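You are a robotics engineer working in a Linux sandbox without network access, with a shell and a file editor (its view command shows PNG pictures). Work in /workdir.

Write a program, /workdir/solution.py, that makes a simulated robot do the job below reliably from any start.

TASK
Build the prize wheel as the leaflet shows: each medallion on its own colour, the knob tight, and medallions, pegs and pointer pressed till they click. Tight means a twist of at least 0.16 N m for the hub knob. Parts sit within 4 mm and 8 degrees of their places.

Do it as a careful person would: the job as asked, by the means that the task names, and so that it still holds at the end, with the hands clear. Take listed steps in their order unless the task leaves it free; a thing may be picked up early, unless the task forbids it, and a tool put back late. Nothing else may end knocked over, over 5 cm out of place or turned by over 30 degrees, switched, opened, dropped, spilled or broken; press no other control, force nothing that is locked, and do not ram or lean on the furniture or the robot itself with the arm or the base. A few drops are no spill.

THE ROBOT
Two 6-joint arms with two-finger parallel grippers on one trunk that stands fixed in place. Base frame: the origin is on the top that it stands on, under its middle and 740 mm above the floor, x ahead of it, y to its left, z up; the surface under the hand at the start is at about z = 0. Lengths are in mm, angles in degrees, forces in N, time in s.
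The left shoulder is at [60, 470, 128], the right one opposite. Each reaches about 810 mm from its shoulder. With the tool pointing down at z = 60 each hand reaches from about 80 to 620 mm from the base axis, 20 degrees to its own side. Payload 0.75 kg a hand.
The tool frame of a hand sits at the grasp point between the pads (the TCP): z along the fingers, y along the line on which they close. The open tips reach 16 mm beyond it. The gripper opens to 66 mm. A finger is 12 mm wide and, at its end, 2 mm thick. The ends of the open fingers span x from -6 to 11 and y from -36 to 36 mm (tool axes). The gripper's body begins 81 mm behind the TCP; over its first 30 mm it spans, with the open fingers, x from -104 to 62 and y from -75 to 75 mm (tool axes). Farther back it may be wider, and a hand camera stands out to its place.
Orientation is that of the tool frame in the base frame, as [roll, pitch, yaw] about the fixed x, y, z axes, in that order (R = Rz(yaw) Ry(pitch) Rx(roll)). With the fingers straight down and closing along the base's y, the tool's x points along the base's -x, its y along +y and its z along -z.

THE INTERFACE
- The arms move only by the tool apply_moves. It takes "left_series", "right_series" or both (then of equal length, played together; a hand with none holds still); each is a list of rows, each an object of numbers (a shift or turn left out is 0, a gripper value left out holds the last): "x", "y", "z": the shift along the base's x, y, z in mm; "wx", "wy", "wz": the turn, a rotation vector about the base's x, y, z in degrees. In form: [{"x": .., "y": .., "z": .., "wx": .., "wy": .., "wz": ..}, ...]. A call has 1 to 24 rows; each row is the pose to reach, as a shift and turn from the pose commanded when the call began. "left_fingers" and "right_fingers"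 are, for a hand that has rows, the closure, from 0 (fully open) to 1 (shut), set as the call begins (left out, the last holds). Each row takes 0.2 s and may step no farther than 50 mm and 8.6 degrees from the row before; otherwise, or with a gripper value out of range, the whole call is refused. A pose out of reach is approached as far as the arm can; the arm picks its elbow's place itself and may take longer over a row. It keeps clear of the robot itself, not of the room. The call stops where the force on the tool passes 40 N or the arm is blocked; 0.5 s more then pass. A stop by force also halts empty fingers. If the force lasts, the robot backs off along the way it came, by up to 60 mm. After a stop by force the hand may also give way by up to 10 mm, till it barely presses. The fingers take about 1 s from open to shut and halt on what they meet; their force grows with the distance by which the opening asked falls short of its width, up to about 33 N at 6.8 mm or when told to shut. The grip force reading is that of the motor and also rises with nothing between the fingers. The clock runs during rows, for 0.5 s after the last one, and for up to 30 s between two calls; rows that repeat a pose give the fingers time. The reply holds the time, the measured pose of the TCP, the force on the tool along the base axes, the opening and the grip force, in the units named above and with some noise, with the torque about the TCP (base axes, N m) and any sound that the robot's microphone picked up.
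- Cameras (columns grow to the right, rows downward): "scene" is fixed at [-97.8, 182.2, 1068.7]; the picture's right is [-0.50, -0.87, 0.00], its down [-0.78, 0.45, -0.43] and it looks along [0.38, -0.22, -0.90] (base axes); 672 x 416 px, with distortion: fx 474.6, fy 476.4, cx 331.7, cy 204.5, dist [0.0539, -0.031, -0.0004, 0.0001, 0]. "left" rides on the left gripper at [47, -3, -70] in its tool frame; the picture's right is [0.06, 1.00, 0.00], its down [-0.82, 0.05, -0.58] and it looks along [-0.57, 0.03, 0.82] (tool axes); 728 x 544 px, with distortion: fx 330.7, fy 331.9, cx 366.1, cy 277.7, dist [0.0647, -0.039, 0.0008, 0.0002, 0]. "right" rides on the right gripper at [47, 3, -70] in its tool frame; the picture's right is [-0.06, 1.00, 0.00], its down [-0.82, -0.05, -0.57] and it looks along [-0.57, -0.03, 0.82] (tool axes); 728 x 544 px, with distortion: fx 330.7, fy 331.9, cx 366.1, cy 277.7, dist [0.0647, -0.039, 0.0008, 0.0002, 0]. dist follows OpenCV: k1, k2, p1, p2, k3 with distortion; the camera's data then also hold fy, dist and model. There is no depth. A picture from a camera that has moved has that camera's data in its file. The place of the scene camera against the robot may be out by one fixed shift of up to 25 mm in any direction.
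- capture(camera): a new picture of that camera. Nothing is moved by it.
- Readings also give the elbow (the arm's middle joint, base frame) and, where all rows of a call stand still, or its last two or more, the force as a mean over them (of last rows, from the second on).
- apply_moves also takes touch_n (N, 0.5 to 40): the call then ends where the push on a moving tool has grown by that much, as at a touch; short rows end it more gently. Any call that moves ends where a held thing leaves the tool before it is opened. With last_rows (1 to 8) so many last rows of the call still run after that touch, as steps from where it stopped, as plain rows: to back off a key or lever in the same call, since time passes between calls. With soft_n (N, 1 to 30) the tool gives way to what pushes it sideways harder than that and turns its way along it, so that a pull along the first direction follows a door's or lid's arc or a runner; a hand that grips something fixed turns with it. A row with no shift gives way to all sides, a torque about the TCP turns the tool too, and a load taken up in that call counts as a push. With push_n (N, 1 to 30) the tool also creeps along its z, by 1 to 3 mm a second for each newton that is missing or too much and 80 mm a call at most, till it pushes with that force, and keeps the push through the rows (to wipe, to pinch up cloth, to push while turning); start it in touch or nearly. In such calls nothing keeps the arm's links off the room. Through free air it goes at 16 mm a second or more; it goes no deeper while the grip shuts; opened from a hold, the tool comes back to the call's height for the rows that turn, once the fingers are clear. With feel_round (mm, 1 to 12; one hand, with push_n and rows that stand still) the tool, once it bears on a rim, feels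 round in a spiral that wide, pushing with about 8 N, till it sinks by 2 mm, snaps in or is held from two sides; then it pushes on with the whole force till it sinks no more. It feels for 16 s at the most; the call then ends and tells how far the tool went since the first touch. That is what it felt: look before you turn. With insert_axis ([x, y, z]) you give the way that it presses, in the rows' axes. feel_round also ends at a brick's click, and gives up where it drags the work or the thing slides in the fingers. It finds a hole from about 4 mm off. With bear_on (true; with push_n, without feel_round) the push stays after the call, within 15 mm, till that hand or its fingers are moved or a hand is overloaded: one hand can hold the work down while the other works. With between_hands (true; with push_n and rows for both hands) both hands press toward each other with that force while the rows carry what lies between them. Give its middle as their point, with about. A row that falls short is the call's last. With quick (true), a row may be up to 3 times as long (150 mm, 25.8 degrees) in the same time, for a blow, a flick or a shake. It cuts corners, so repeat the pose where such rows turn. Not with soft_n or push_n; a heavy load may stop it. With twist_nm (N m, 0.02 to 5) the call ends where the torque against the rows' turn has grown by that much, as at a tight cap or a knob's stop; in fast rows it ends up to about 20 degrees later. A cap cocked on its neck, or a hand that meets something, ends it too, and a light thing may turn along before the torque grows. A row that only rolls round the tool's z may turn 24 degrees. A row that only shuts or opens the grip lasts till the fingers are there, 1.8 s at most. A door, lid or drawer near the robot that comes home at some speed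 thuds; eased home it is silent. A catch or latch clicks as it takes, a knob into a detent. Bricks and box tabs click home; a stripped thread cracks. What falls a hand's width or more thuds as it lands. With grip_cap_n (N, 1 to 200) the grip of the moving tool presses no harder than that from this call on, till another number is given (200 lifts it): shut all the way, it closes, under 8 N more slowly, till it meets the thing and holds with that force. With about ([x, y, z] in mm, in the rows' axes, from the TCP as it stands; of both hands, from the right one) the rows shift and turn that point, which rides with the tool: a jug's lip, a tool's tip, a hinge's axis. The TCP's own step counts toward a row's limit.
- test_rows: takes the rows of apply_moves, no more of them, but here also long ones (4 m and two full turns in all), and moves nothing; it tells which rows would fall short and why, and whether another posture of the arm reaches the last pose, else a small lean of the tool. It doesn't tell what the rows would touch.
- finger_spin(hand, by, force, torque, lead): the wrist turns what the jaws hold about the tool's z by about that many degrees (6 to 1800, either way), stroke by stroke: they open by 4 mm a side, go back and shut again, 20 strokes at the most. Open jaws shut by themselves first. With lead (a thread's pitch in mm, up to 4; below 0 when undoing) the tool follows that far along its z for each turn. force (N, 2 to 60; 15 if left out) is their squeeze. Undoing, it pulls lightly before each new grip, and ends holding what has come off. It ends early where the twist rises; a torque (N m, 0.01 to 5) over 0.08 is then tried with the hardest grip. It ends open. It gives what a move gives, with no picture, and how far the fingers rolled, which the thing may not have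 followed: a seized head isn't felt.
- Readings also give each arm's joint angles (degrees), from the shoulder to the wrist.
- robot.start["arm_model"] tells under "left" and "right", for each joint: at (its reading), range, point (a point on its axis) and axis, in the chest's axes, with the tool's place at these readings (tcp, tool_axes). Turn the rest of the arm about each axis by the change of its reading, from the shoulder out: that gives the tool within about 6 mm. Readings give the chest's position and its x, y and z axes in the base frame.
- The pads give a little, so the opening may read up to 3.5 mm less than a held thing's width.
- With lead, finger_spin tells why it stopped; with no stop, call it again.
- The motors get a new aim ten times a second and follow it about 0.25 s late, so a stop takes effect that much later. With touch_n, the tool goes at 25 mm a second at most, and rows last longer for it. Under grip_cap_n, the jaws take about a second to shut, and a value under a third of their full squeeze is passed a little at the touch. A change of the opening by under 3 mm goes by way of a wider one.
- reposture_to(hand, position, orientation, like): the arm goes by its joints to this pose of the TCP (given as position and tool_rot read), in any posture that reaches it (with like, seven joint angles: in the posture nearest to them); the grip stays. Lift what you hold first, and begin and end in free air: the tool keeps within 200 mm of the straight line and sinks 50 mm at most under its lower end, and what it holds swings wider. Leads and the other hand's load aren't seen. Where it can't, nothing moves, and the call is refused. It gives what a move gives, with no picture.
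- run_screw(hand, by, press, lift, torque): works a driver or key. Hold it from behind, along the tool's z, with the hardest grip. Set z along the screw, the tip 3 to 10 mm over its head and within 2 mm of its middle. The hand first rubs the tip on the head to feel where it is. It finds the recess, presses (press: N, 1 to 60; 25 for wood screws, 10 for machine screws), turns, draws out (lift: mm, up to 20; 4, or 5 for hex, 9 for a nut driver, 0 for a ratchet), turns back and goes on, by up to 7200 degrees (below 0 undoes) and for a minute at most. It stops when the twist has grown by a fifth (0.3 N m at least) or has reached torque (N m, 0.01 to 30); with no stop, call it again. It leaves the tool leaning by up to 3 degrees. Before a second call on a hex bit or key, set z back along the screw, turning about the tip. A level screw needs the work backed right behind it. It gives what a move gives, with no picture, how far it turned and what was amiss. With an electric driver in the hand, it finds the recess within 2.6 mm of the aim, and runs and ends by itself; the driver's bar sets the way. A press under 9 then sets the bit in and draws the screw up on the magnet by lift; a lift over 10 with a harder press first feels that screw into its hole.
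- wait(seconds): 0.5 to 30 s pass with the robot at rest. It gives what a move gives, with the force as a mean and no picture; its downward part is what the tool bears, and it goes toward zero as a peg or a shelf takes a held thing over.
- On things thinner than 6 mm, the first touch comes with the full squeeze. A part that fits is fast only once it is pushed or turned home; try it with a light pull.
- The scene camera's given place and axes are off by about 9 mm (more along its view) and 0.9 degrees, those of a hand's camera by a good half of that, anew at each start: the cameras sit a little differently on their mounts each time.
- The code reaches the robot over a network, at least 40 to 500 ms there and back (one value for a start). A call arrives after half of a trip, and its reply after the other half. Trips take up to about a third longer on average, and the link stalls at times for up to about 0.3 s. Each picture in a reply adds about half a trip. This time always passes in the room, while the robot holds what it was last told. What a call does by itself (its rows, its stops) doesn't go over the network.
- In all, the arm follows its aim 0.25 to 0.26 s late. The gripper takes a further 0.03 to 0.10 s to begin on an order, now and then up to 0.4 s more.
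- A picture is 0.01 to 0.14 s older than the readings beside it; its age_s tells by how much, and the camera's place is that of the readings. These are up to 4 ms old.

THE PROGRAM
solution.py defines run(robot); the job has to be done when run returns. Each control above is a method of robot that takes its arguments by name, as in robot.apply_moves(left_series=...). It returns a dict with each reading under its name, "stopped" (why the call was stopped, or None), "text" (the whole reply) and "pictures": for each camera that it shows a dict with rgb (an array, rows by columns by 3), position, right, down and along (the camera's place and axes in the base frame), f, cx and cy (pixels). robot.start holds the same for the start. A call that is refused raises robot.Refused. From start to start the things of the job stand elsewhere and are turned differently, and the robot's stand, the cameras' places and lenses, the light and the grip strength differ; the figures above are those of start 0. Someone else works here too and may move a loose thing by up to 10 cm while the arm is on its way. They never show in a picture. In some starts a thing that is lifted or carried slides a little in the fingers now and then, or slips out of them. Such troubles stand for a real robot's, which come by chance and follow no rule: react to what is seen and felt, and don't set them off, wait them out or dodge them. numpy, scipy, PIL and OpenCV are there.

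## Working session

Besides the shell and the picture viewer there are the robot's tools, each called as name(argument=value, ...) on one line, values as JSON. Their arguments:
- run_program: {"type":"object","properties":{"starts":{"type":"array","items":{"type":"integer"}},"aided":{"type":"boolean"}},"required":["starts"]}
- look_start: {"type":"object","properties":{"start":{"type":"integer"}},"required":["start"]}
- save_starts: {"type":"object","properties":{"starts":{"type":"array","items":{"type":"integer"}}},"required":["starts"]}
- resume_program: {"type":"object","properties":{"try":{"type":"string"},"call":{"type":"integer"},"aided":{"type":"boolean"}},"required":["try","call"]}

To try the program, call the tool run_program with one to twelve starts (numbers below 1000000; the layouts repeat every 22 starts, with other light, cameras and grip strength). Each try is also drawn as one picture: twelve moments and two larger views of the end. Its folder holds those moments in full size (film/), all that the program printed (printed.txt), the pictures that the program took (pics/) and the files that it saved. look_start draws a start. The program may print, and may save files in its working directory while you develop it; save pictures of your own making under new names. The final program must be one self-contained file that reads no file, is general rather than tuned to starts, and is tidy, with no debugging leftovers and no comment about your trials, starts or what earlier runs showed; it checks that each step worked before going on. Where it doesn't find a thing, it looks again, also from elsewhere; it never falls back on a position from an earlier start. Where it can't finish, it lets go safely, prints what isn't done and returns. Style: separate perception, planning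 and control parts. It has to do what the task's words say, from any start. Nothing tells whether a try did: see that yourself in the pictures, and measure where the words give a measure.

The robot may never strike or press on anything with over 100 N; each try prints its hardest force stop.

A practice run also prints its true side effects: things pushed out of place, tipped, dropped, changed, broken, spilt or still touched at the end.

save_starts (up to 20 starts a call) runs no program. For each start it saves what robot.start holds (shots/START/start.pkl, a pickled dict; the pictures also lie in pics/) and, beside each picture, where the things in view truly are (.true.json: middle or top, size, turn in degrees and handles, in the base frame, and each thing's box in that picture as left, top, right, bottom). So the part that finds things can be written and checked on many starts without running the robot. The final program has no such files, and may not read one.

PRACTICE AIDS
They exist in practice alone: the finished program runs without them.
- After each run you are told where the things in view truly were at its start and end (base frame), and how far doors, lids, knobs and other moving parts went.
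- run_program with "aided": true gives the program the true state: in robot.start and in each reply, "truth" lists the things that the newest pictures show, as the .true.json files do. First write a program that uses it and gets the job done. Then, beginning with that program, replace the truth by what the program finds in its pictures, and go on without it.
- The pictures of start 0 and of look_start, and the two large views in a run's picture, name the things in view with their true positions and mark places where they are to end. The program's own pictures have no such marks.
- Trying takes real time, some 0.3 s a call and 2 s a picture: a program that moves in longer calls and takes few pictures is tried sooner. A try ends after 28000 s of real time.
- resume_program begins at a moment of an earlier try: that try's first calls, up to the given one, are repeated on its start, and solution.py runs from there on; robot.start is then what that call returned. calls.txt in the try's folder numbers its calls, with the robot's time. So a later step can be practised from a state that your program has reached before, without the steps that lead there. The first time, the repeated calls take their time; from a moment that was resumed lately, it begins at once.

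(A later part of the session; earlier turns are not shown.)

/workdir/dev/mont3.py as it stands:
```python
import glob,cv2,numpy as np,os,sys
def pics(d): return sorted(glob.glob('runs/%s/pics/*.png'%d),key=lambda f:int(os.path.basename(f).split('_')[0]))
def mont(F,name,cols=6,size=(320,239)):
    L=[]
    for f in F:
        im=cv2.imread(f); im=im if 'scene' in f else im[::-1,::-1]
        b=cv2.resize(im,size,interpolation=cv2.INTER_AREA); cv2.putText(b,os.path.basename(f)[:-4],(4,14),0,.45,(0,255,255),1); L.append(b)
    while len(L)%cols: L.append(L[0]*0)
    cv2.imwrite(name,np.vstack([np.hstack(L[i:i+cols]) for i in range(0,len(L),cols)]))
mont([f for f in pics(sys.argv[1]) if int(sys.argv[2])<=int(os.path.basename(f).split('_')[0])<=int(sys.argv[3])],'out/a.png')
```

View /workdir/out/end063.png

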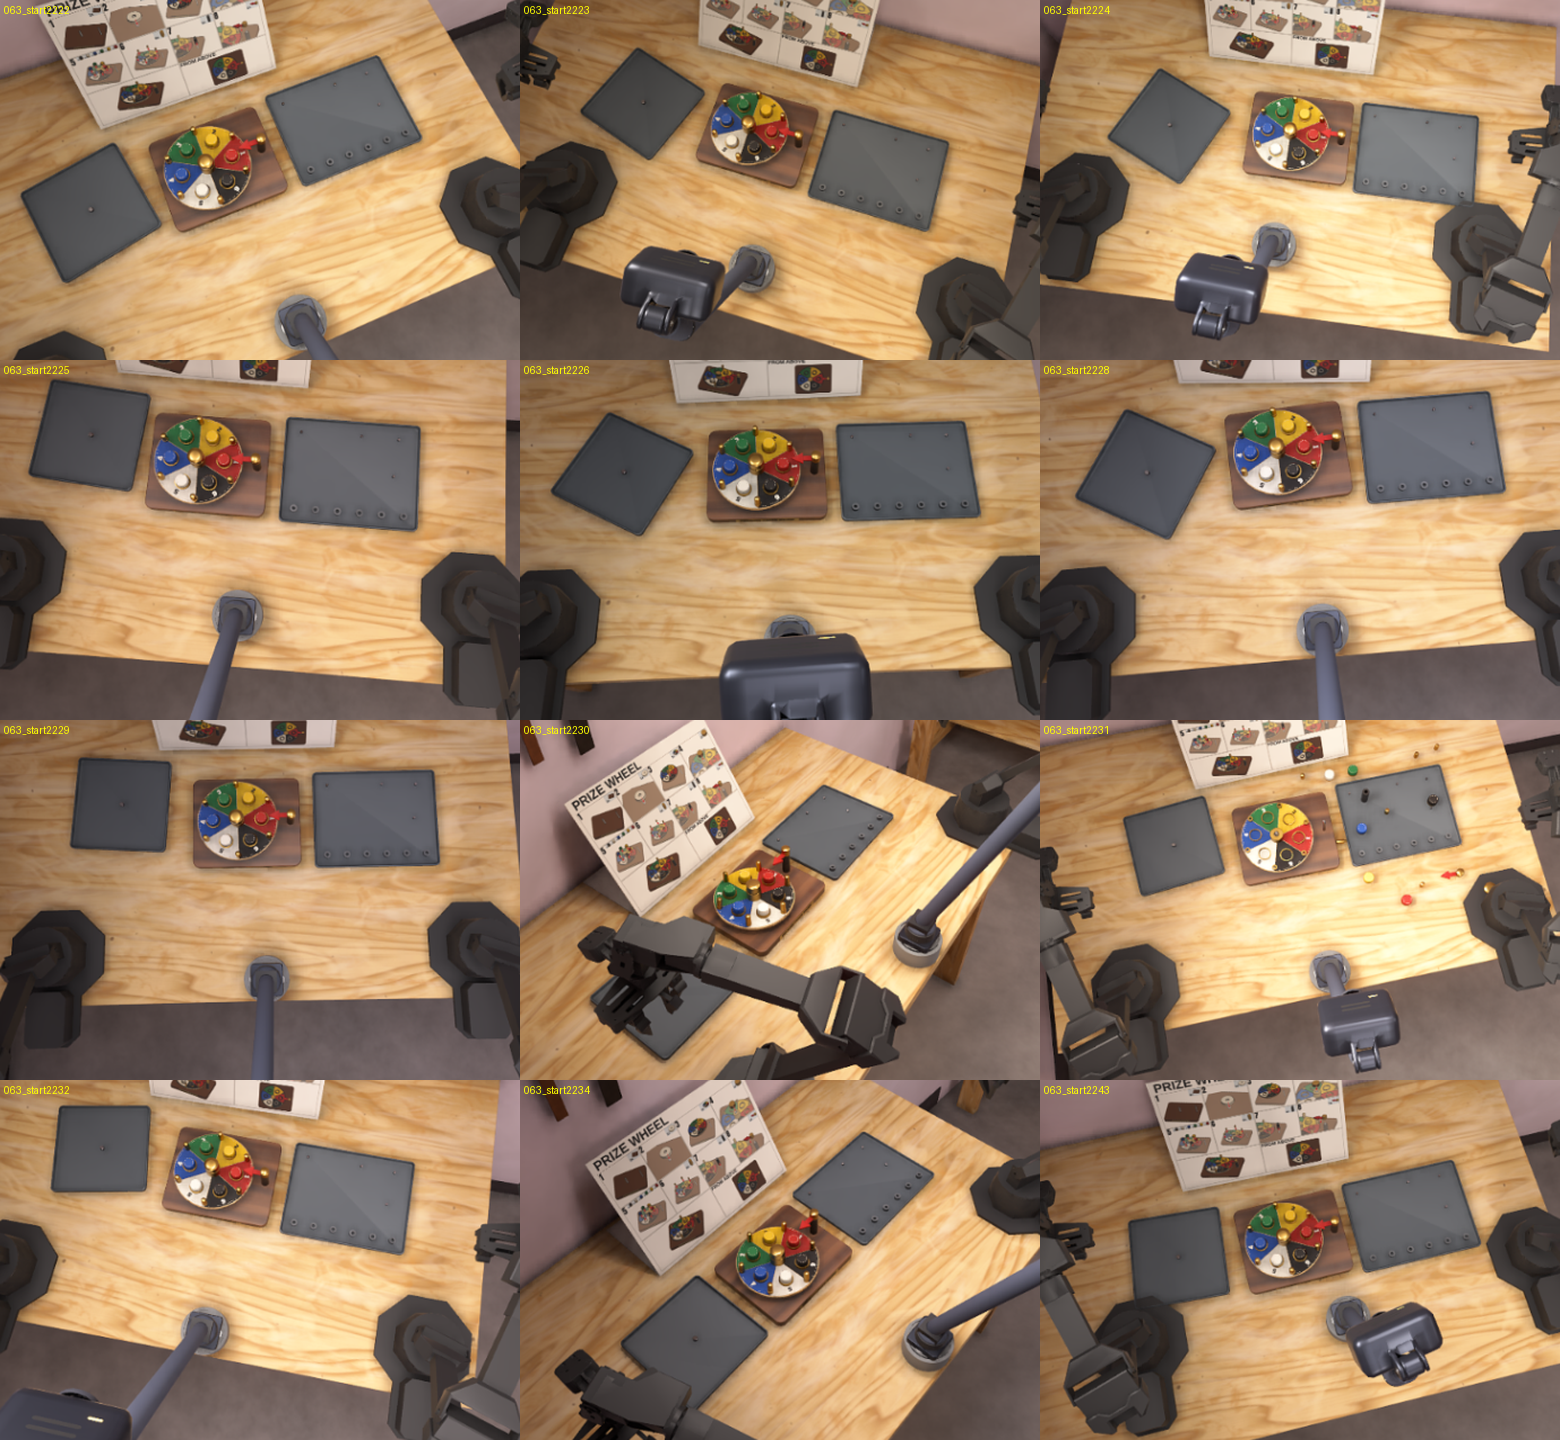

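```bash
cd /workdir; ls runs/063_start2223/pics | grep png | awk -F_ '$1>=150 && $1<=215' | tr '\n' ' '; python3 dev/mont3.py 063_start2223 150 215; cp out/a.png out/a1.png; python3 dev/mont3.py 063_start2223 955 1030; cp out/a.png out/a2.png; grep -n -i "left the tool\|thud" runs/063_start*/calls.txt | cut -c1-220 | head -20
```

```text
153_left.png 156_left.png 160_left.png 163_left.png 165_scene.png 166_scene.png 170_left.png 175_left.png 186_scene.png 187_scene.png 190_right.png 193_right.png 197_right.png 200_right.png 202_scene.png 206_left.png 211_left.png 
```

View /workdir/out/a1.png

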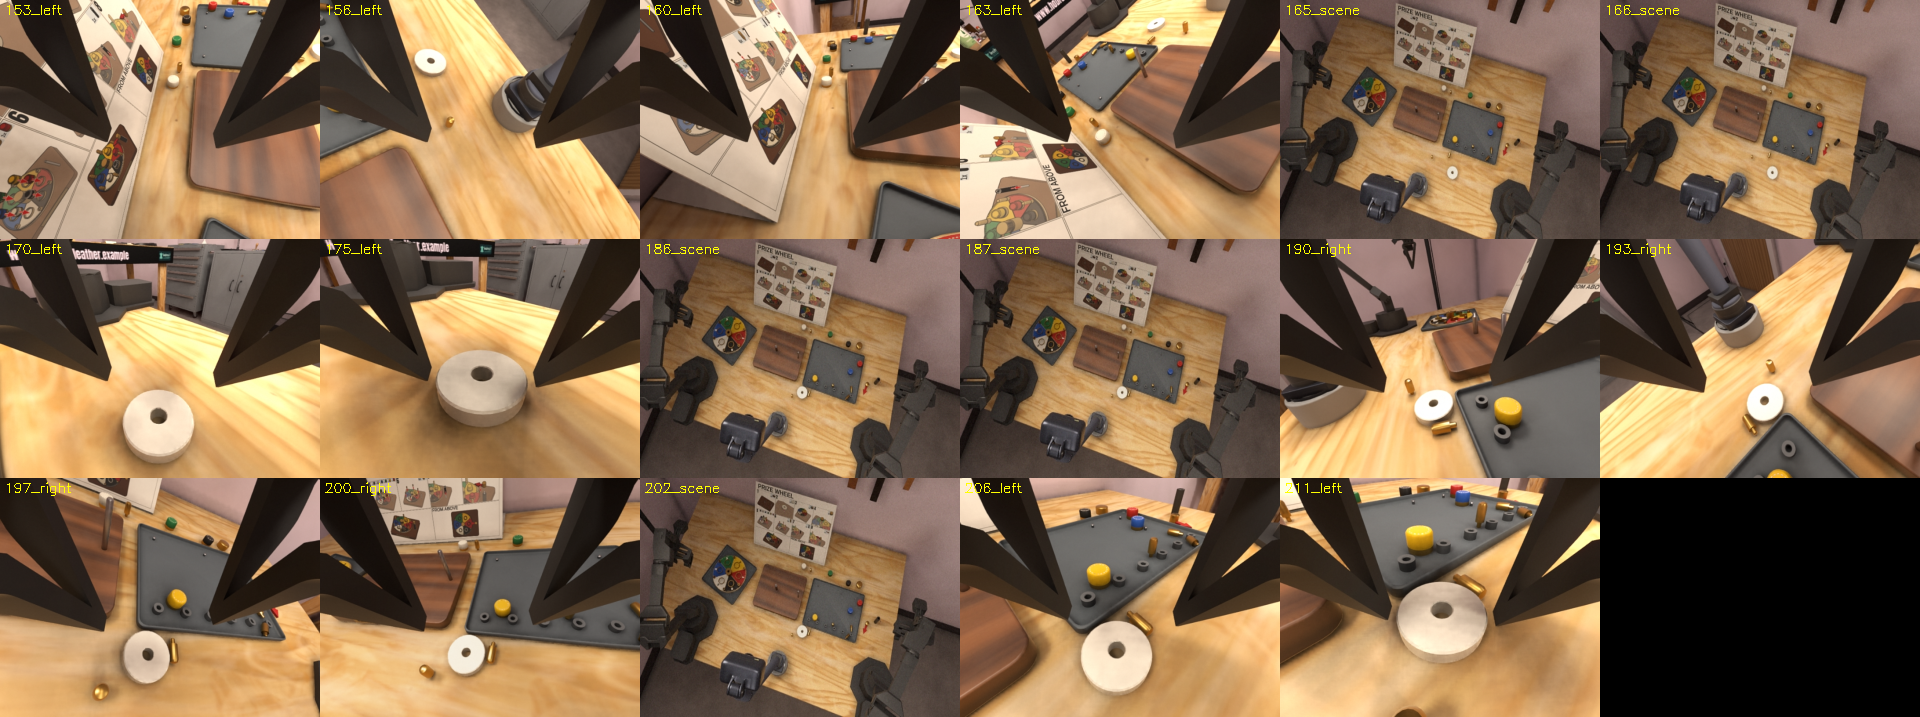

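View /workdir/out/a2.png

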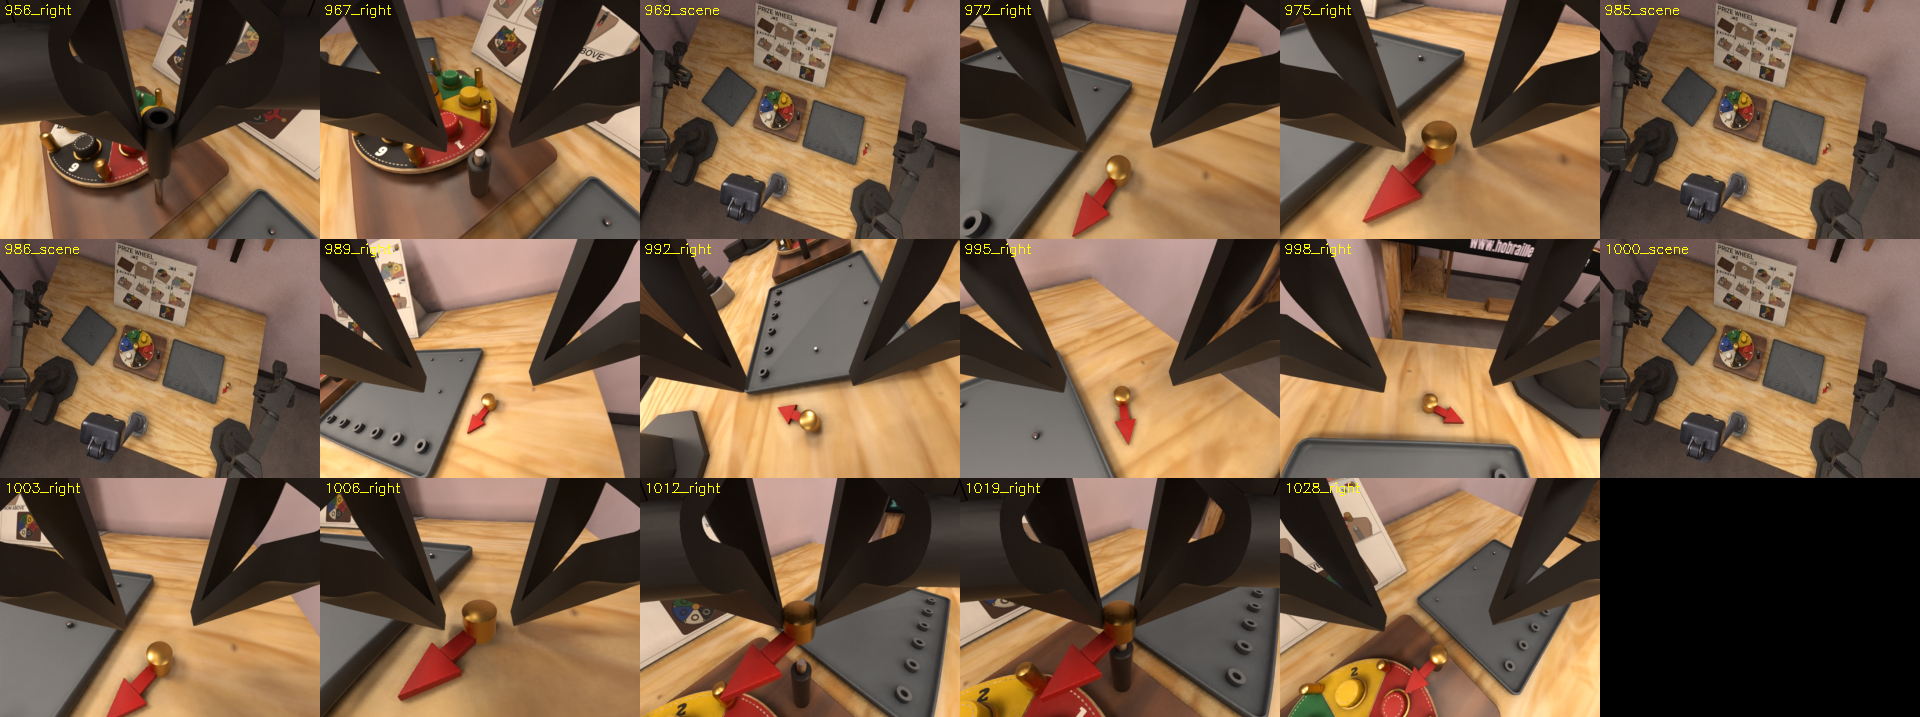

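```bash
cd /workdir; cat src/f_bench.py
```

```text
# =============================================================================================
# Perception, fourth part: what is known about the bench and about the part in the hand.
# =============================================================================================

class Setback(Exception):
    """A step did not go as planned."""
    weight = 1


class Surprise(Setback):
    """A closer look calls for a new plan."""
    weight = .5


class Obstruction(Setback):
    """An arm ran into something."""
    weight = 3


class Absence(Setback):
    """A search from many sides has not found what is needed."""
    weight = 4


class Space:
    """The table and the obstacles on it, given as pairs of a frame and its blocks."""

    def __init__(self, groups):
        rows = [(inverse(frame @ block.frame @ pose(UP * block.height / 2))[:3],
                 (block.half_x, block.half_y, block.height / 2), block.corner)
                for frame, blocks in groups for block in blocks]
        self.frames, self.halves, self.corners = map(np.float32, zip(*rows))

    def distance(self, points, stretch=1):
        """From each point to the nearest obstacle, negative inside, with heights stretched."""
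        beyond = np.abs(self.frames[..., :3] @ np.float32(points).T + self.frames[..., 3:])
        x, y, z = (beyond - self.halves[..., None]).transpose(1, 0, 2)
        corner = self.corners[:, None]
        aside = self.joined(x + corner, y + corner) - corner
        return np.minimum(self.joined(aside, z * stretch).min(0), points[:, 2] * stretch)

    @staticmethod
    def joined(a, b):
        return np.where(np.minimum(a, b) > 0, np.sqrt(a * a + b * b), np.maximum(a, b))

    def clearance(self, tool, body, stretch=1):
        """The least distance to a body on the tool, given as rows of point and radius."""
        return np.min(self.distance(carry(tool, body[:, :3]), stretch) - body[:, 3])


@dataclass(eq=False)
class Seat:
    """The place of a part on its holder, the base or the wheel."""
    kind: Kind
    holder: Thing
    place: np.ndarray
    entry: float  # how far above its place the part begins to fit closely
    guides: list  # shapes on the holder, with their places, that show where the seat is
    lead: float = 0.0  # how far a thinner tip stands out above the entry
    lean: float = 20.0  # the hand's best lean
    clicks: bool = False
    filled: bool = False

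    @property
    def frame(self):
        return self.holder.frame @ self.place

    def expected(self):
        turn = 3 if isinstance(self.holder.shape, Wheel) else 1
        return Estimate(self.holder.frame, variances(3, 3, 1.5, .5, .5, turn)).at(self.place)

    def sighted(self, view, estimate):
        """An estimate of the seat with what a picture adds; its share is 0 if that is nothing.

        A piece of the base's outline can mislead, so a surprise there needs a guide's support."""
        holder = replace(estimate, share=0).loosened(view.pose, WOBBLE).at(inverse(self.place))
        fit = recognise(view, self.holder.shape, holder.frame, holder.covariance)
        if fit:
            found, supported = self.guided(view, holder.updated(fit))
            surprise = length(gap(found.frame, estimate.frame)[:3])
            if supported or surprise < 3 or isinstance(self.holder.shape, Wheel):
                return found
        return self.guided(view, holder)[0]

    def guided(self, view, holder):
        """The seat's estimate from its holder's and from the guides, and whether any was seen."""
        supported = False
        for shape, place in self.guides:
            guide = holder.at(place).loosened(holder.frame @ place, .7, .7, .3, .1, .1, .1)
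            if in_sight(view, shape, guide.frame) > 60:
                guide = guide.refined(view, shape, 10)
                trace("guide", shape, view, guide, holder.at(place))  # DEV
                if guide.share > .35:
                    holder, supported = guide.at(inverse(place)), True
        return holder.at(self.place), supported


class Bench:
    """The large things, the loose parts, and the seats in the leaflet's steps."""

    def __init__(self, things, shoulders):
        self.base, self.tray, self.wheel, self.wheel_tray, self.leaflet = self.large = things
        self.shoulders, self.candidates, self.refuted = shoulders, [self.wheel], []
        self.fixtures = [drum((0, 0, 0), 48, 130), drum((0, 0, 0), 35, 600)]
        for foot in shoulders * [1, 1, 0]:
            self.fixtures += [drum(foot, 108, 22), drum(foot, 72, 160),
                              Block(pose(foot - [135, 0, 0]), 75, 60, 90)]
        wall, lamp = self.leaflet.frame[0, 3] + 175, shoulders[0, 1] + 140  # behind and left of the table
        self.fixtures += [Block(pose([wall + 200, 0, 0]), 200, 900, 900),
                          Block(pose([0, lamp + 200, 0]), 900, 200, 900)]
        self.unseen = [Block(np.eye(4), 900, 900, SPACER.height)]  # till the parts are found
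        axle, sockets = (AXLE, AXLE_AT), [pose(top - 8 * UP) for top in WHEEL.sockets]
        self.steps = [
            [Seat(BEARING, self.base, AXLE_AT, 42, [axle], lead=10)],
            [Seat(WHEEL, self.base, shifted(AXLE_AT, 12 * UP), 30, [(BEARING, AXLE_AT), axle],
                  lead=10, lean=0)],
            [Seat(KNOB, self.wheel, pose(33 * UP), 7, [], lean=0)],
            [Seat(kind, self.wheel, pose(top - 7 * UP), 7, [], clicks=True)
             for kind, top in zip(MEDALLIONS, WHEEL.rings)],
            [Seat(PEG, self.wheel, place, 8, [(SOCKET, place)], clicks=True) for place in sockets],
            [Seat(SPACER, self.base, POST_AT, 68, [(POST, POST_AT)], lead=1)],
            [Seat(POINTER, self.base, POST_AT @ level(58 * UP, 180), 10, [(SPACER, POST_AT)],
                  lead=1, lean=10, clicks=True)]]
        self.seats = sum(self.steps, [])

    @property
    def mounted(self):
        return self.steps[1][0].filled

    @property
    def due(self):
        """The empty seats of the first step that has any."""
        return next(filter(None, ([seat for seat in step if not seat.filled] for step in self.steps)), [])

    @property
    def skew(self):
        """The turn that would line the wheel up with the base."""
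        return wrap(heading(self.base.frame[:, 0]) - heading(self.wheel.frame[:, 0]))

    @property
    def handles(self):
        """The fitted medallions, by which the wheel can be turned."""
        return [seat for seat in self.seats if seat.filled and seat.kind in MEDALLIONS]

    @property
    def fitted(self):
        return [Thing(seat.kind, seat.frame) for seat in self.seats if seat.filled]

    @property
    def parts(self):
        """Of each kind, the likeliest candidates: as many as are still to be fitted."""
        wanted = [seat.kind for seat in self.seats if not seat.filled]
        ranked = sorted(self.candidates, key=lambda part: -part.score)
        return [part for kind in dict.fromkeys(wanted)
                for part in [part for part in ranked if part.shape is kind][:wanted.count(kind)]]

    @property
    def scatter(self):
        """The area about the parts tray and the base, in which the parts are looked for first."""
        return Area(self.tray.frame[:3, 3] + [-10, 80, 0], 290, 390)

    @property
    def table(self):
        """The area before the leaflet that the hands can search."""
        return Area(self.leaflet.frame[:3, 3] * [1, 0, 0] - [240, 0, 0], 340, 570)

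    def space(self, without=()):
        things = [thing for thing in dict.fromkeys(self.large + self.parts) if thing not in without]
        return Space([(np.eye(4), self.fixtures + self.unseen)]
                     + [(thing.frame, thing.shape.blocks) for thing in things]
                     + [(seat.frame, seat.kind.blocks) for seat in self.seats
                        if seat.filled and seat.kind is not WHEEL])

    def floor(self, points):
        """The points moved up or down to the surface on which a part would rest there."""
        heights = np.zeros(len(points))
        for plate in (self.tray, self.wheel_tray, self.base):
            local = np.abs(carry(inverse(plate.frame), points))
            heights[np.all(local[:, :2] < plate.shape.size[:2], 1)] = plate.shape.floor
        if self.mounted:
            hub = self.wheel.frame[:3, 3]
            heights[length((points - hub)[:, :2]) < WHEEL.RADIUS] = hub[2] + 8
        return np.c_[points[:, :2], heights]

    def is_open(self, spot):
        """Tells if a spot lies in the open, not under the leaflet or the robot."""
        return self.space().distance(spot[None] + 100 * UP)[0] > 0

    def floor_map(self, area):
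        cells = area.cells(4)
        return self.floor(cells.reshape(-1, 3)).reshape(cells.shape)

    def move(self, thing, frame):
        """Notes where a large thing lies; the base and the wheel on it move together."""
        frame = level([*frame[:2, 3], thing.frame[2, 3]], heading(frame[:, 0]))
        if self.mounted and thing is self.base:
            self.wheel.frame = frame @ inverse(thing.frame) @ self.wheel.frame
        if self.mounted and thing is self.wheel:
            self.base.frame = shifted(self.base.frame, gap(frame, thing.frame)[:3])
        thing.frame = frame

    def review(self, view, held=None):
        """Follows the large things in the scene camera's picture. Returns those that were moved."""
        moved = []
        for thing in self.large:
            near, far = (recognise(view, thing.shape, thing.frame, variances(way, way, 1, .1, .1, turn))
                         for way, turn in ((2, 1), (50, 90 if thing is self.wheel else 15)))
            fit = far if far and (not near or far.matched > 1.2 * near.matched) else near
            if fit and thing is not held:
                change = gap(fit.frame, thing.frame)
                if length(change[:2]) + abs(change[5]) > 7:
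                    moved.append(thing)
                    self.move(thing, fit.frame)
        return moved

    def relocate(self, views, thing):
        """Follows the base or the wheel in a hand's pictures. The loose wheel may lie tilted."""
        loose = thing is self.wheel and not self.mounted
        doubt = variances(40, 40, (12, 8, 8) if loose else (1, .5, .5), 60 if thing is self.wheel else 15)
        fits = filter(None, (recognise(view, thing.shape, thing.frame, doubt) for view in views))
        fit = max(fits, key=lambda fit: fit.matched, default=None)
        if fit and loose:
            thing.frame = fit.frame
        elif fit:
            self.move(thing, fit.frame)

    def fill(self, seat, part):
        seat.filled = True
        self.candidates.remove(part)
        self.reshape_wheel()

    def empty(self, seat):
        seat.filled = False
        self.candidates.append(Thing(seat.kind, seat.frame))
        self.reshape_wheel()

    def reshape_wheel(self):
        fitted = [(carry(seat.place, UP * seat.kind.height), seat.kind.radius + 1)
                  for seat in self.seats if seat.filled and seat.holder is self.wheel]
        self.wheel.shape = Wheel(fitted) if fitted else WHEEL

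    def take_stock(self, views, area):
        """Puts what the pictures show in an area in place of the candidates there."""
        wanted, self.unseen = {seat.kind for seat in self.seats if not seat.filled}, []
        space = self.space([part for part in self.candidates if part is not self.wheel])
        found = detect(views, [kind for kind in KINDS if kind in wanted], self.floor_map(area), space)
        found = [part for part in found if not self.is_fitting(part)]
        for part, other in itertools.product(found, self.refuted):
            if part.shape is other.shape and length(offset(part.frame, other.frame)[:5]) < 20:
                part.score *= .75
        for part in self.candidates:
            shown = sum(visible(view, part.middle[None], space)[0] for view in views)
            if part is self.wheel or shown < 2 or not area.holds(part.middle):
                found.append(part)
        self.candidates = distinct(found, self.fitted)

    def adopt(self, views, kind, spot):
        """Adds a part that close pictures of a spot show for sure. Tells if there is one."""
        spots = [np.r_[spot[:2], floor] for floor in np.unique(self.floor(spot + spokes(8) * 10)[:, 2])]
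        for merit, frame in sorted(scrutinise(views, kind, spots) if views else (), key=lambda way: -way[0]):
            part, faceless = Thing(kind, frame), kind in MEDALLIONS and frame[2, 2] < -.85
            if merit < .64:
                break
            if self.is_new(part) and merit + (.43 if faceless else locate(views, kind, frame, 0)[0]) > 1.18:
                part.frame = settled(kind, frame, self.floor(part.middle[None])[0, 2])
                trace("adopt", part, merit)  # DEV
                self.candidates = distinct([part, *self.candidates], [])
                return True
        return False

    def is_fitting(self, part):
        """Tells if what looks like a part is sunk in the wheel, and so just a ring or socket of it."""
        body = part.shape.blocks[0]
        core = carry(part.frame @ body.frame, [UP * body.height / 2])
        room = Space([(self.wheel.frame, WHEEL.blocks)]).distance(core)[0]
        return room < min(body.half_x, body.height / 2) - 4

    def disentangle(self, part):
        """Shifts a lying part, which may be seen a little off, out of what it seems to overlap."""
        def cost(shift):
            return length(shift) - 10 * min(space.distance(flanks + shift, 4).min(), 0)

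        space, corners = self.space([part]), carry(part.frame, part.shape.corners)
        flanks = corners[corners[:, 2] > part.middle[2] - 2]
        if abs(part.frame[2, 2]) < .3:
            part.frame = shifted(part.frame, min(grid(range(-5, 6), range(-5, 6)), key=cost))

    def is_new(self, part):
        known = self.fitted + [other for other in self.parts if other.score > .55]
        return not self.is_fitting(part) and all(length(part.middle - other.middle) > other.shape.radius + 4
                                                 for other in known)


@dataclass
class Area:
    """A rectangle of the table."""
    middle: np.ndarray
    half_x: float
    half_y: float

    def cells(self, pitch):
        xs, ys = (np.arange(-half, half + 1, pitch) for half in (self.half_x, self.half_y))
        return (grid(xs, ys) + [*self.middle[:2], 0]).reshape(len(xs), len(ys), 3)

    def holds(self, point):
        """Tells if a point lies well inside."""
        return np.all(np.abs(point - self.middle)[:2] + 50 < (self.half_x, self.half_y))


def examined(view, part):
    """A close look at a part that should rest as it was seen before: its estimate, or None."""
    def fitted(start):
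        score, frame = max((locate([view], kind, turned(start, UP * turn, part.middle), 10)
                            for turn in turns), key=lambda option: option[0])
        if start[2, 2] < -.7 and kind in MEDALLIONS:  # upside down, its colour hardly shows
            score, frame = .4, start
        guess = Estimate(frame, np.eye(6) / 100).loosened(
            pose(carry(frame, UP * kind.height / 2)), 1.5, 1.5, 1.2, tilt, tilt, 7)
        return score, guess.refined(view, kind, 10)

    kind, lying = part.shape, abs(part.frame[2, 2]) < .9
    if kind is WHEEL:
        expected = Estimate(part.frame, variances(4, 4, 2, .7, .7, 4))
        fit = recognise(view, WHEEL, expected.frame, expected.covariance)
        return fit and expected.updated(fit)
    turns, tilt = range(-20, 21, 10) if lying or kind is POINTER else [0], 7 if lying else 1
    score, estimate = fitted(part.frame)
    if kind is PEG and lying:  # from afar, its ends are easily confused
        rival_score, rival = fitted(turned(part.frame, UP * 180, carry(part.frame, UP * kind.pinch)))
        if rival_score / 3 + rival.share > score / 3 + estimate.share + .06:
            score, estimate = rival_score, rival
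    trace("examined", part, view, score, estimate)  # DEV
    return estimate if score > .35 and score + estimate.share > .85 else None


class Hold:
    """How a part sits in the fingers: its pose in the tool frame."""

    SEATED = (.8, .3, .8, .7, 3, 2)
    SLIPPED = (3.5, .3, 3.5, 1, 10, 5)

    def __init__(self, part, grasp, frame):
        self.part, self.grasp, self.arm = part, grasp, grasp.arm
        axis, pinched = frame[:3, 2], carry(frame, grasp.key.pinch(part.shape))
        clamped = turned(frame, swing(axis, axis * ([0, 1, 0] if grasp.key.twist else [1, 0, 1])), pinched)
        self.taken = self.guess = self.frame = shifted(clamped, pinched * [0, -1, 0])

    @property
    def firm(self):
        return self.arm.holds(self.grasp.key.width(self.part.shape))

    @property
    def key(self):
        """The key of the grasp, changed if the part has swivelled far between the fingers."""
        key, pitch = self.grasp.key, heading(self.frame[[2, 0], 2] * -1)
        swivelled = not key.twist and abs(wrap(pitch - key.pitch)) > 16
        return key._replace(pitch=round(pitch, -1)) if swivelled else key

    @property
    def load(self):
        corners = carry(self.frame, self.part.shape.corners[::3])
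        return np.c_[corners, np.zeros(len(corners))]

    def suits(self, grasp):
        return abs(wrap(self.key.pitch - grasp.key.pitch)) <= 15

    def bringing(self, tool, target):
        """The pose near `tool` in which the hand has the part at a target."""
        return brought(tool, tool @ self.frame, target, self.part.shape)

    def sight(self, view):
        """Measures the part in a picture, then hides it there.

        The stouter it is and the farther it seems to have swivelled, the plainer that has to show."""
        def fitted(frame, doubt, count, swivel=0):
            guess = Estimate(turned(tool @ frame, tool[:3, 1] * swivel, self.arm.tip), np.eye(6) / 100)
            return guess.loosened(tool @ pose(GRIP), doubt).refined(view, kind, count)

        def merit(estimate):
            return estimate.share - length(gap(estimate.frame, tool @ self.taken)[3:]) * kind.radius / 4000

        tool, kind = self.arm.tool, self.part.shape
        seated, rivals = fitted(self.guess, self.SEATED, 4), [fitted(self.guess, self.SLIPPED, 16)]
        if merit(seated) < .65 and kind is not WHEEL:
            rivals += [fitted(self.taken, self.SLIPPED, 8, swivel) for swivel in range(-60, 61, 20)]
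        slipped = max(rivals, key=merit)
        trace("hold", self, view, seated, slipped)  # DEV
        self.frame = inverse(tool) @ seated.frame
        if merit(slipped) > merit(seated) + .075:
            self.guess = self.frame = inverse(tool) @ slipped.frame
        for corners, _ in kind.solids:
            view.hide_solid(carry(tool @ self.frame, corners))
```

```bash
cd /workdir; cat src/e_parts.py; cat dev/env.py dev/ck.py
```

```text
# =============================================================================================
# Perception, third part: finding the small parts.
# =============================================================================================

SURE = .7  # the score above which a part needs no second look


def resting(kind, middle, yaw, tilt):
    """The pose of a part that stands (tilt 0), lies (90) or is upside down (180) on a spot."""
    frame = level(middle, yaw) @ pose(axes=rot([tilt, 0, 0])) @ pose(-UP * kind.height / 2)
    return shifted(frame, UP * (middle[2] - carry(frame, kind.corners)[:, 2].min()))


def match(view, kind, frame, shifts):
    """How well a picture shows a part at a pose after each shift, from 0 to 1.

    The part's colour has to fill its outline, and to end there in an edge on every side."""
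    eye, middle = carry(inverse(frame), view.eye), carry(frame, UP * kind.height / 2)
    moves = (view.project(middle + shifts) - view.project(middle))[:, None]
    scores, sides = [], []
    for rows, (corners, colour) in zip(kind.outlines(eye, 2.5), kind.solids):
        if rows.shape[1]:
            pixels, normals, _ = view.across(carry(frame, rows[0]), *(rows[1:] @ frame[:3, :3].T))
            normals *= max(view.focal[0] / length(eye) / 1.4, 1)
            core = (pixels + view.project(carry(frame, corners.mean(0)))) / 2
            inner, outer = (tone(sample(view.rgb, pixels + d * normals + moves)) for d in (-2, 1))
            inside, outside = (sample(view.likeness[colour], places + moves) / np.float32(255)
                               for places in (core, pixels + 3 * normals))
            scores.append([np.minimum(length(inner - outer) / .18, 1) * (1 - .6 * outside), inside])
            sides.append(np.maximum(unit(normals) @ spokes(8)[:, :2].T, 0) ** 4 + 1e-3)
    (edge, inside), sides = np.dstack(scores), np.vstack(sides)
    return np.prod(edge @ sides / sides.sum(0), 1) ** (1 / 8) * np.minimum(.25 + inside.mean(1), 1)


def locate(views, kind, frame, reach):
    """The best score over several pictures, and the pose for it, within `reach` on the level."""
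    steps = np.arange(-reach, reach + .1, 1.25)
    shifts, scores = grid(steps, steps), []
    for view in views:
        score = match(view, kind, frame, shifts).reshape(len(steps), -1)
        scores.append((.2 * score + .8 * maximum_filter(score, 3)).ravel())
    scores = np.sum(scores, 0) / (len(views) + .2)
    return scores.max(), shifted(frame, shifts[scores.argmax()])


def visible(view, points, space):
    """Which points a picture shows from near enough, with nothing large in the way."""
    sights = view.eye - points
    seen = view.shows(view.project(points)) & (length(sights) < 400) & (unit(sights)[:, 2] > .45)
    for way in (6, 16, 32, 60, 100):
        seen[seen] = space.distance((points + unit(sights) * way)[seen]) > 0
    return seen


def identify(views, kind, spot):
    """The best score and pose for a part near a spot on the floor, however it rests there."""
    found = []
    for tilt in (0, 90, 180):
        reach = 15 if kind is KNOB else 12.5 if tilt == 90 else 7.5
        found += [locate(views, kind, resting(kind, spot, yaw, tilt), reach)
                  for yaw in range(0, 360, 15 if tilt == 90 or kind is POINTER else 360)]
        best = max(found, key=lambda option: option[0] * (1 + .04 * option[1][2, 2]))
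        if not .15 < best[0] < .75 or kind in (POINTER, BEARING):
            break
    return best


def peaks(cells, strength, least, apart):
    chosen = (strength == maximum_filter(strength, apart)) & (strength > least)
    return cells[chosen][np.argsort(-strength[chosen])]


def blobs(views, kind, cells, seen):
    """The cells of a 4 mm map above which a patch of a part's colour stands out, best first."""
    points, strength = cells.reshape(-1, 3), 0
    for rise in (min(kind.radius, .6 * kind.height), .7 * kind.height):
        total = np.zeros(len(points))
        for view, shown in zip(views, seen):
            pixels = view.project(points[shown] + UP * rise)
            total[shown] += sample(view.likeness[kind.colour], pixels)
        layer = (total / (np.sum(seen, 0) + .3) / 255).reshape(cells.shape[:2])
        for size in (.8, 1.6, 3.2):
            strength = np.maximum(strength, gaussian_filter(layer, size) - gaussian_filter(layer, 4 * size))
    return peaks(cells, strength, .2, 5)


def changes(before, after, cells):
    """The cells of a 4 mm map at which two pictures of the scene camera differ, best first."""
    old, new = (tone(cv2.GaussianBlur(view.rgb, (0, 0), .8)) for view in (before, after))
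    change = (new - old) * (before.clear & after.clear)[..., None]
    layer = sample(length(change - cv2.GaussianBlur(change, (0, 0), 12)), after.project(cells + 8 * UP))
    return peaks(cells, gaussian_filter(layer, 1.8) - gaussian_filter(layer, 6), .06, 11)


def right_way_up(view, kind, frame):
    """Tells the ends of a stubby part apart: a medallion has a painted cap on a brass foot, and
    the knob is bored from below. Positive if a picture agrees with the pose, negative if not."""
    def painted(points):
        pixels = view.project(carry(frame, points))
        paint, brass = (sample(view.likeness[colour], pixels).mean() for colour in (kind.colour, "brass"))
        return (paint - brass) / 255

    eye, out, total = carry(inverse(frame), view.eye), spokes(24), 0
    for z, side in ((0, -1), (kind.height, 1)):
        facing = unit(eye - UP * z)[2] * side > .25
        if kind is KNOB and facing:
            bore = Edges(out * 4.3 + UP * z, np.cross(UP, out), out)
            total -= side * evidence(view, frame, bore, 2)[2].max(1).mean()
        if kind in MEDALLIONS:
            flank = out[out[:, :2] @ unit(eye[:2]) > .6] * kind.radius + UP * (z - 3.5 * side)
            total += side * (painted(flank) + 2 * facing * painted(out * 7 + UP * z)) / 3
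    return total


def scrutinise(views, kind, spots):
    """Ways in which a part may rest, however tilted, about spots that several pictures show from
    near. For each, its merit (chiefly the share of its edges that are seen) and its pose."""
    tilts = range(-135 if kind is POINTER else 0, 91 if kind in (BEARING, SPACER) else 181, 45)
    centred = pose([-.4 * kind.corners[:, 0].max() * (kind is POINTER), 0, 0])
    guesses = [locate(views, kind, resting(kind, spot, yaw, tilt) @ centred, 20)
               for spot in spots for tilt in tilts
               for yaw in range(0, 360, 30 if tilt % 180 or kind is POINTER else 360)]
    for _, frame in sorted(guesses, key=lambda guess: -guess[0])[:38 * len(spots)]:
        middle = pose(carry(frame, UP * kind.height / 2))
        for doubt in np.outer([1, .5], [2.5, 2.5, 3, 15, 15, 15]):
            estimate, shares = Estimate(frame, np.eye(6) / 100).loosened(middle, doubt), []
            for view in views:
                estimate = estimate.loosened(frame, 1, 1, 1, .3, .3, .3).refined(view, kind, 1)
                frame = estimate.frame
                shares.append((estimate.share, right_way_up(view, kind, frame)))
        share, upright = np.mean(shares, 0)
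        yield share + .3 * upright + .03 * frame[2, 2] * (kind is PEG), frame


def settled(kind, frame, floor):
    """A measured pose, made level and set on the floor if it is nearly so."""
    axis = frame[:3, 2]
    square = unit(axis * (UP if abs(axis[2]) > .7 else 1 - UP))
    if axis @ square > .99:
        frame = turned(frame, swing(axis, square), carry(frame, UP * kind.height / 2))
    air = carry(frame, kind.corners)[:, 2].min() - floor
    return shifted(frame, -UP * air) if abs(air) < 5 else frame


@dataclass(eq=False)
class Thing:
    """Something on the table, with the score of its detection."""
    shape: object
    frame: np.ndarray
    score: float = 1.0

    @property
    def middle(self):
        return carry(self.frame, UP * self.shape.height / 2)


def detect(views, kinds, cells, space):
    """Whatever looks like one of the parts on a map of the floor."""
    def sightings(kind):
        for spot in blobs(views, kind, cells, seen)[:50]:
            around = spot + lathe((kind.radius, 6), (kind.radius, kind.height))[::4]
            shown = {view: visible(view, around, space).mean() for view in views}
            useful = sorted((view for view in views if shown[view] > .7),
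                            key=lambda view: length(view.eye - spot) / shown[view] ** 2)
            if useful:
                yield spot, *identify(useful[:5], kind, spot)

    seen = [visible(view, cells.reshape(-1, 3) + 9 * UP, space) for view in views]
    for kind in kinds:
        for spot, score, frame in itertools.islice(sightings(kind), 30 if kind is PEG else 14):
            least = .33 if spot[2] < 10 else .5  # the wheel's own fittings resemble parts
            if score > least and space.distance(carry(frame, kind.corners) + 4 * UP).min() > -6:
                toppled = frame[2, 2] < .9 and kind is not PEG  # which only a close look makes sure
                yield Thing(kind, frame, score * (SURE if toppled else 1))


def distinct(things, taken):
    """The things, best first, without those that overlap a better one or a place that is taken."""
    def apart(one, other):
        axes = [carry(each.frame, np.outer([.15, .5, .85], UP * each.shape.height)) for each in (one, other)]
        return length((axes[0] - axes[1][:, None])[..., :2]).min() / (one.shape.radius + other.shape.radius)

    kept = []
    for thing in sorted(things, key=lambda thing: -thing.score):
        if (all(apart(thing, other) > .9 for other in kept) and
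                all(length(thing.middle - other.middle) > 18 for other in taken)):
            kept.append(thing)
    return kept
import os
os.environ['OMP_NUM_THREADS']=os.environ['OPENBLAS_NUM_THREADS']='1'
import glob,pickle,time,json,sys
for _f in sorted(glob.glob('/workdir/src/*.py')): exec(compile(open(_f).read(),_f,'exec'))
np.set_printoptions(suppress=True,precision=2,linewidth=200)
def dots(im,px,sc,col=(0,255,255),rad=1):
    for u in px:
        if abs(u).max()<2000: cv2.circle(im,tuple(np.round(((u+.5)*sc-.5)*8).astype(int).tolist()),int(8*rad),col,-1,cv2.LINE_AA,3)
    return im
def draw(v,Ps,sc=1,im=None,col=(0,255,255),rad=1):
    if im is None: im=cv2.resize(v.rgb[:,:,::-1],None,fx=sc,fy=sc,interpolation=cv2.INTER_CUBIC if sc>1 else cv2.INTER_AREA)
    return dots(im,v.project(Ps),sc,col,rad)
def sheet(ims,cols,name='out/a.png'):
    ims=list(ims)
    while len(ims)%cols: ims.append(ims[0]*0)
    cv2.imwrite(name,np.vstack([np.hstack(ims[i:i+cols]) for i in range(0,len(ims),cols)]))
def trace(*a): pass
class Rec:
    def __init__(s,d):
        s.d=d; s.D=D=pickle.load(open(d+'/log.pkl','rb')); st=D['start']; s.marks=D['marks']; s.rigs={}
        for k,(g,v) in D['rigs'].items(): s.rigs[k]=HandRig(Linkage(st['arm_model'][k],st['chest position']),g); s.rigs[k].values[:len(v)]=v
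        s.meta=D['views']; F=sorted([f for f in glob.glob(d+'/pics/*.png')],key=lambda f:int(os.path.basename(f).split('_')[0]))
        for m,f in zip(s.meta,F[-len(s.meta):] if len(F)>=len(s.meta) else F[3:]): m['file']=f
    def view(s,m,final=True):
        if not isinstance(m,dict): m=[x for x in s.meta if x['n']==m][0]
        pic=dict(m['pic'],rgb=cv2.imread(m['file'])[:,:,::-1].copy()); v=View(pic if m['side'] else balanced(pic)); v.m=m; raw=v.pose; v.pose=m['pose']; v.n=m['n']
        if m['side']:
            v.rig=s.rigs[m['side']]; v.joints=m["joints"] if int(s.d[5:8])>32 else v.rig.linkage.sharpen(m["joints"],raw@inverse(v.rig.given))
            if final: v.pose=v.rig.camera(v.joints)
            for o in Fingers(m['opening']).sides: v.hide(carry(v.pose@inverse(v.rig.mount),o),3)
        return v
    def truth(s):
        T=[]
        for m in s.meta:
            for t in m['truth'] or []:
                if not any(t['name']==u['name'] and length(np.subtract(t['centre'],u['centre']))<4 for u in T): T.append(t)
        return T
def kind_of(t):
    n=t['name']
    for k in KINDS:
        if n.endswith(k.name): return k
def frame_of(t,flip=False):
    k=kind_of(t); c=np.array(t['centre'],float)
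    if k is POINTER: return level(c+polar(20,t['yaw'])-UP*9.5,t['yaw']+180)
    A=np.eye(3)
    if t['tilt']>45: A=rot([0,0,t['yaw']+90+180*flip])@rot([0,t['tilt'],0])
    return pose(c,A)@pose(-UP*k.height/2)
def crop(v,c,half,sc,*sets):
    u=v.project(np.array([c]))[0].round().astype(int); M=np.float32([[sc,0,(half-u[0]+.5)*sc-.5],[0,sc,(half-u[1]+.5)*sc-.5]])
    im=cv2.warpAffine(v.rgb[:,:,::-1],M,(int(2*half*sc),)*2,flags=cv2.INTER_CUBIC); im=np.uint8(255*(im/255.)**.75)
    for P,col in zip(sets,((255,255,0),(255,0,255),(0,255,0))): dots(im,v.project(P)-u+half,sc,col,.8)
    return im[::-1,::-1].copy()
def label(im,s,y=12): cv2.putText(im,s,(3,y),0,.4,(0,255,255),1); return im
_R={}
def rec(n):
    if n not in _R: _R[n]=Rec(glob.glob('runs/%s*'%n)[0] if '_' not in n else 'runs/'+n)
    return _R[n]
SURV='005_start5 005_start21 006_start1 006_start2 006_start6 006_start9 006_start10 006_start12 006_start17 006_start19'.split()
import re
class _U(pickle.Unpickler):
    def persistent_load(s,n): return None if n.startswith('SPY') else eval(n,globals())
def load(d,n):
    N=sorted(int(re.findall(r'ck(\d+)',f)[0]) for f in glob.glob('runs/%s/ck*.pkl'%d)); n=[x for x in N if x>=n][0]
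    return _U(open('runs/%s/ck%d.pkl'%(d,n),'rb')).load()[0],n
class Refused(Exception): pass
```

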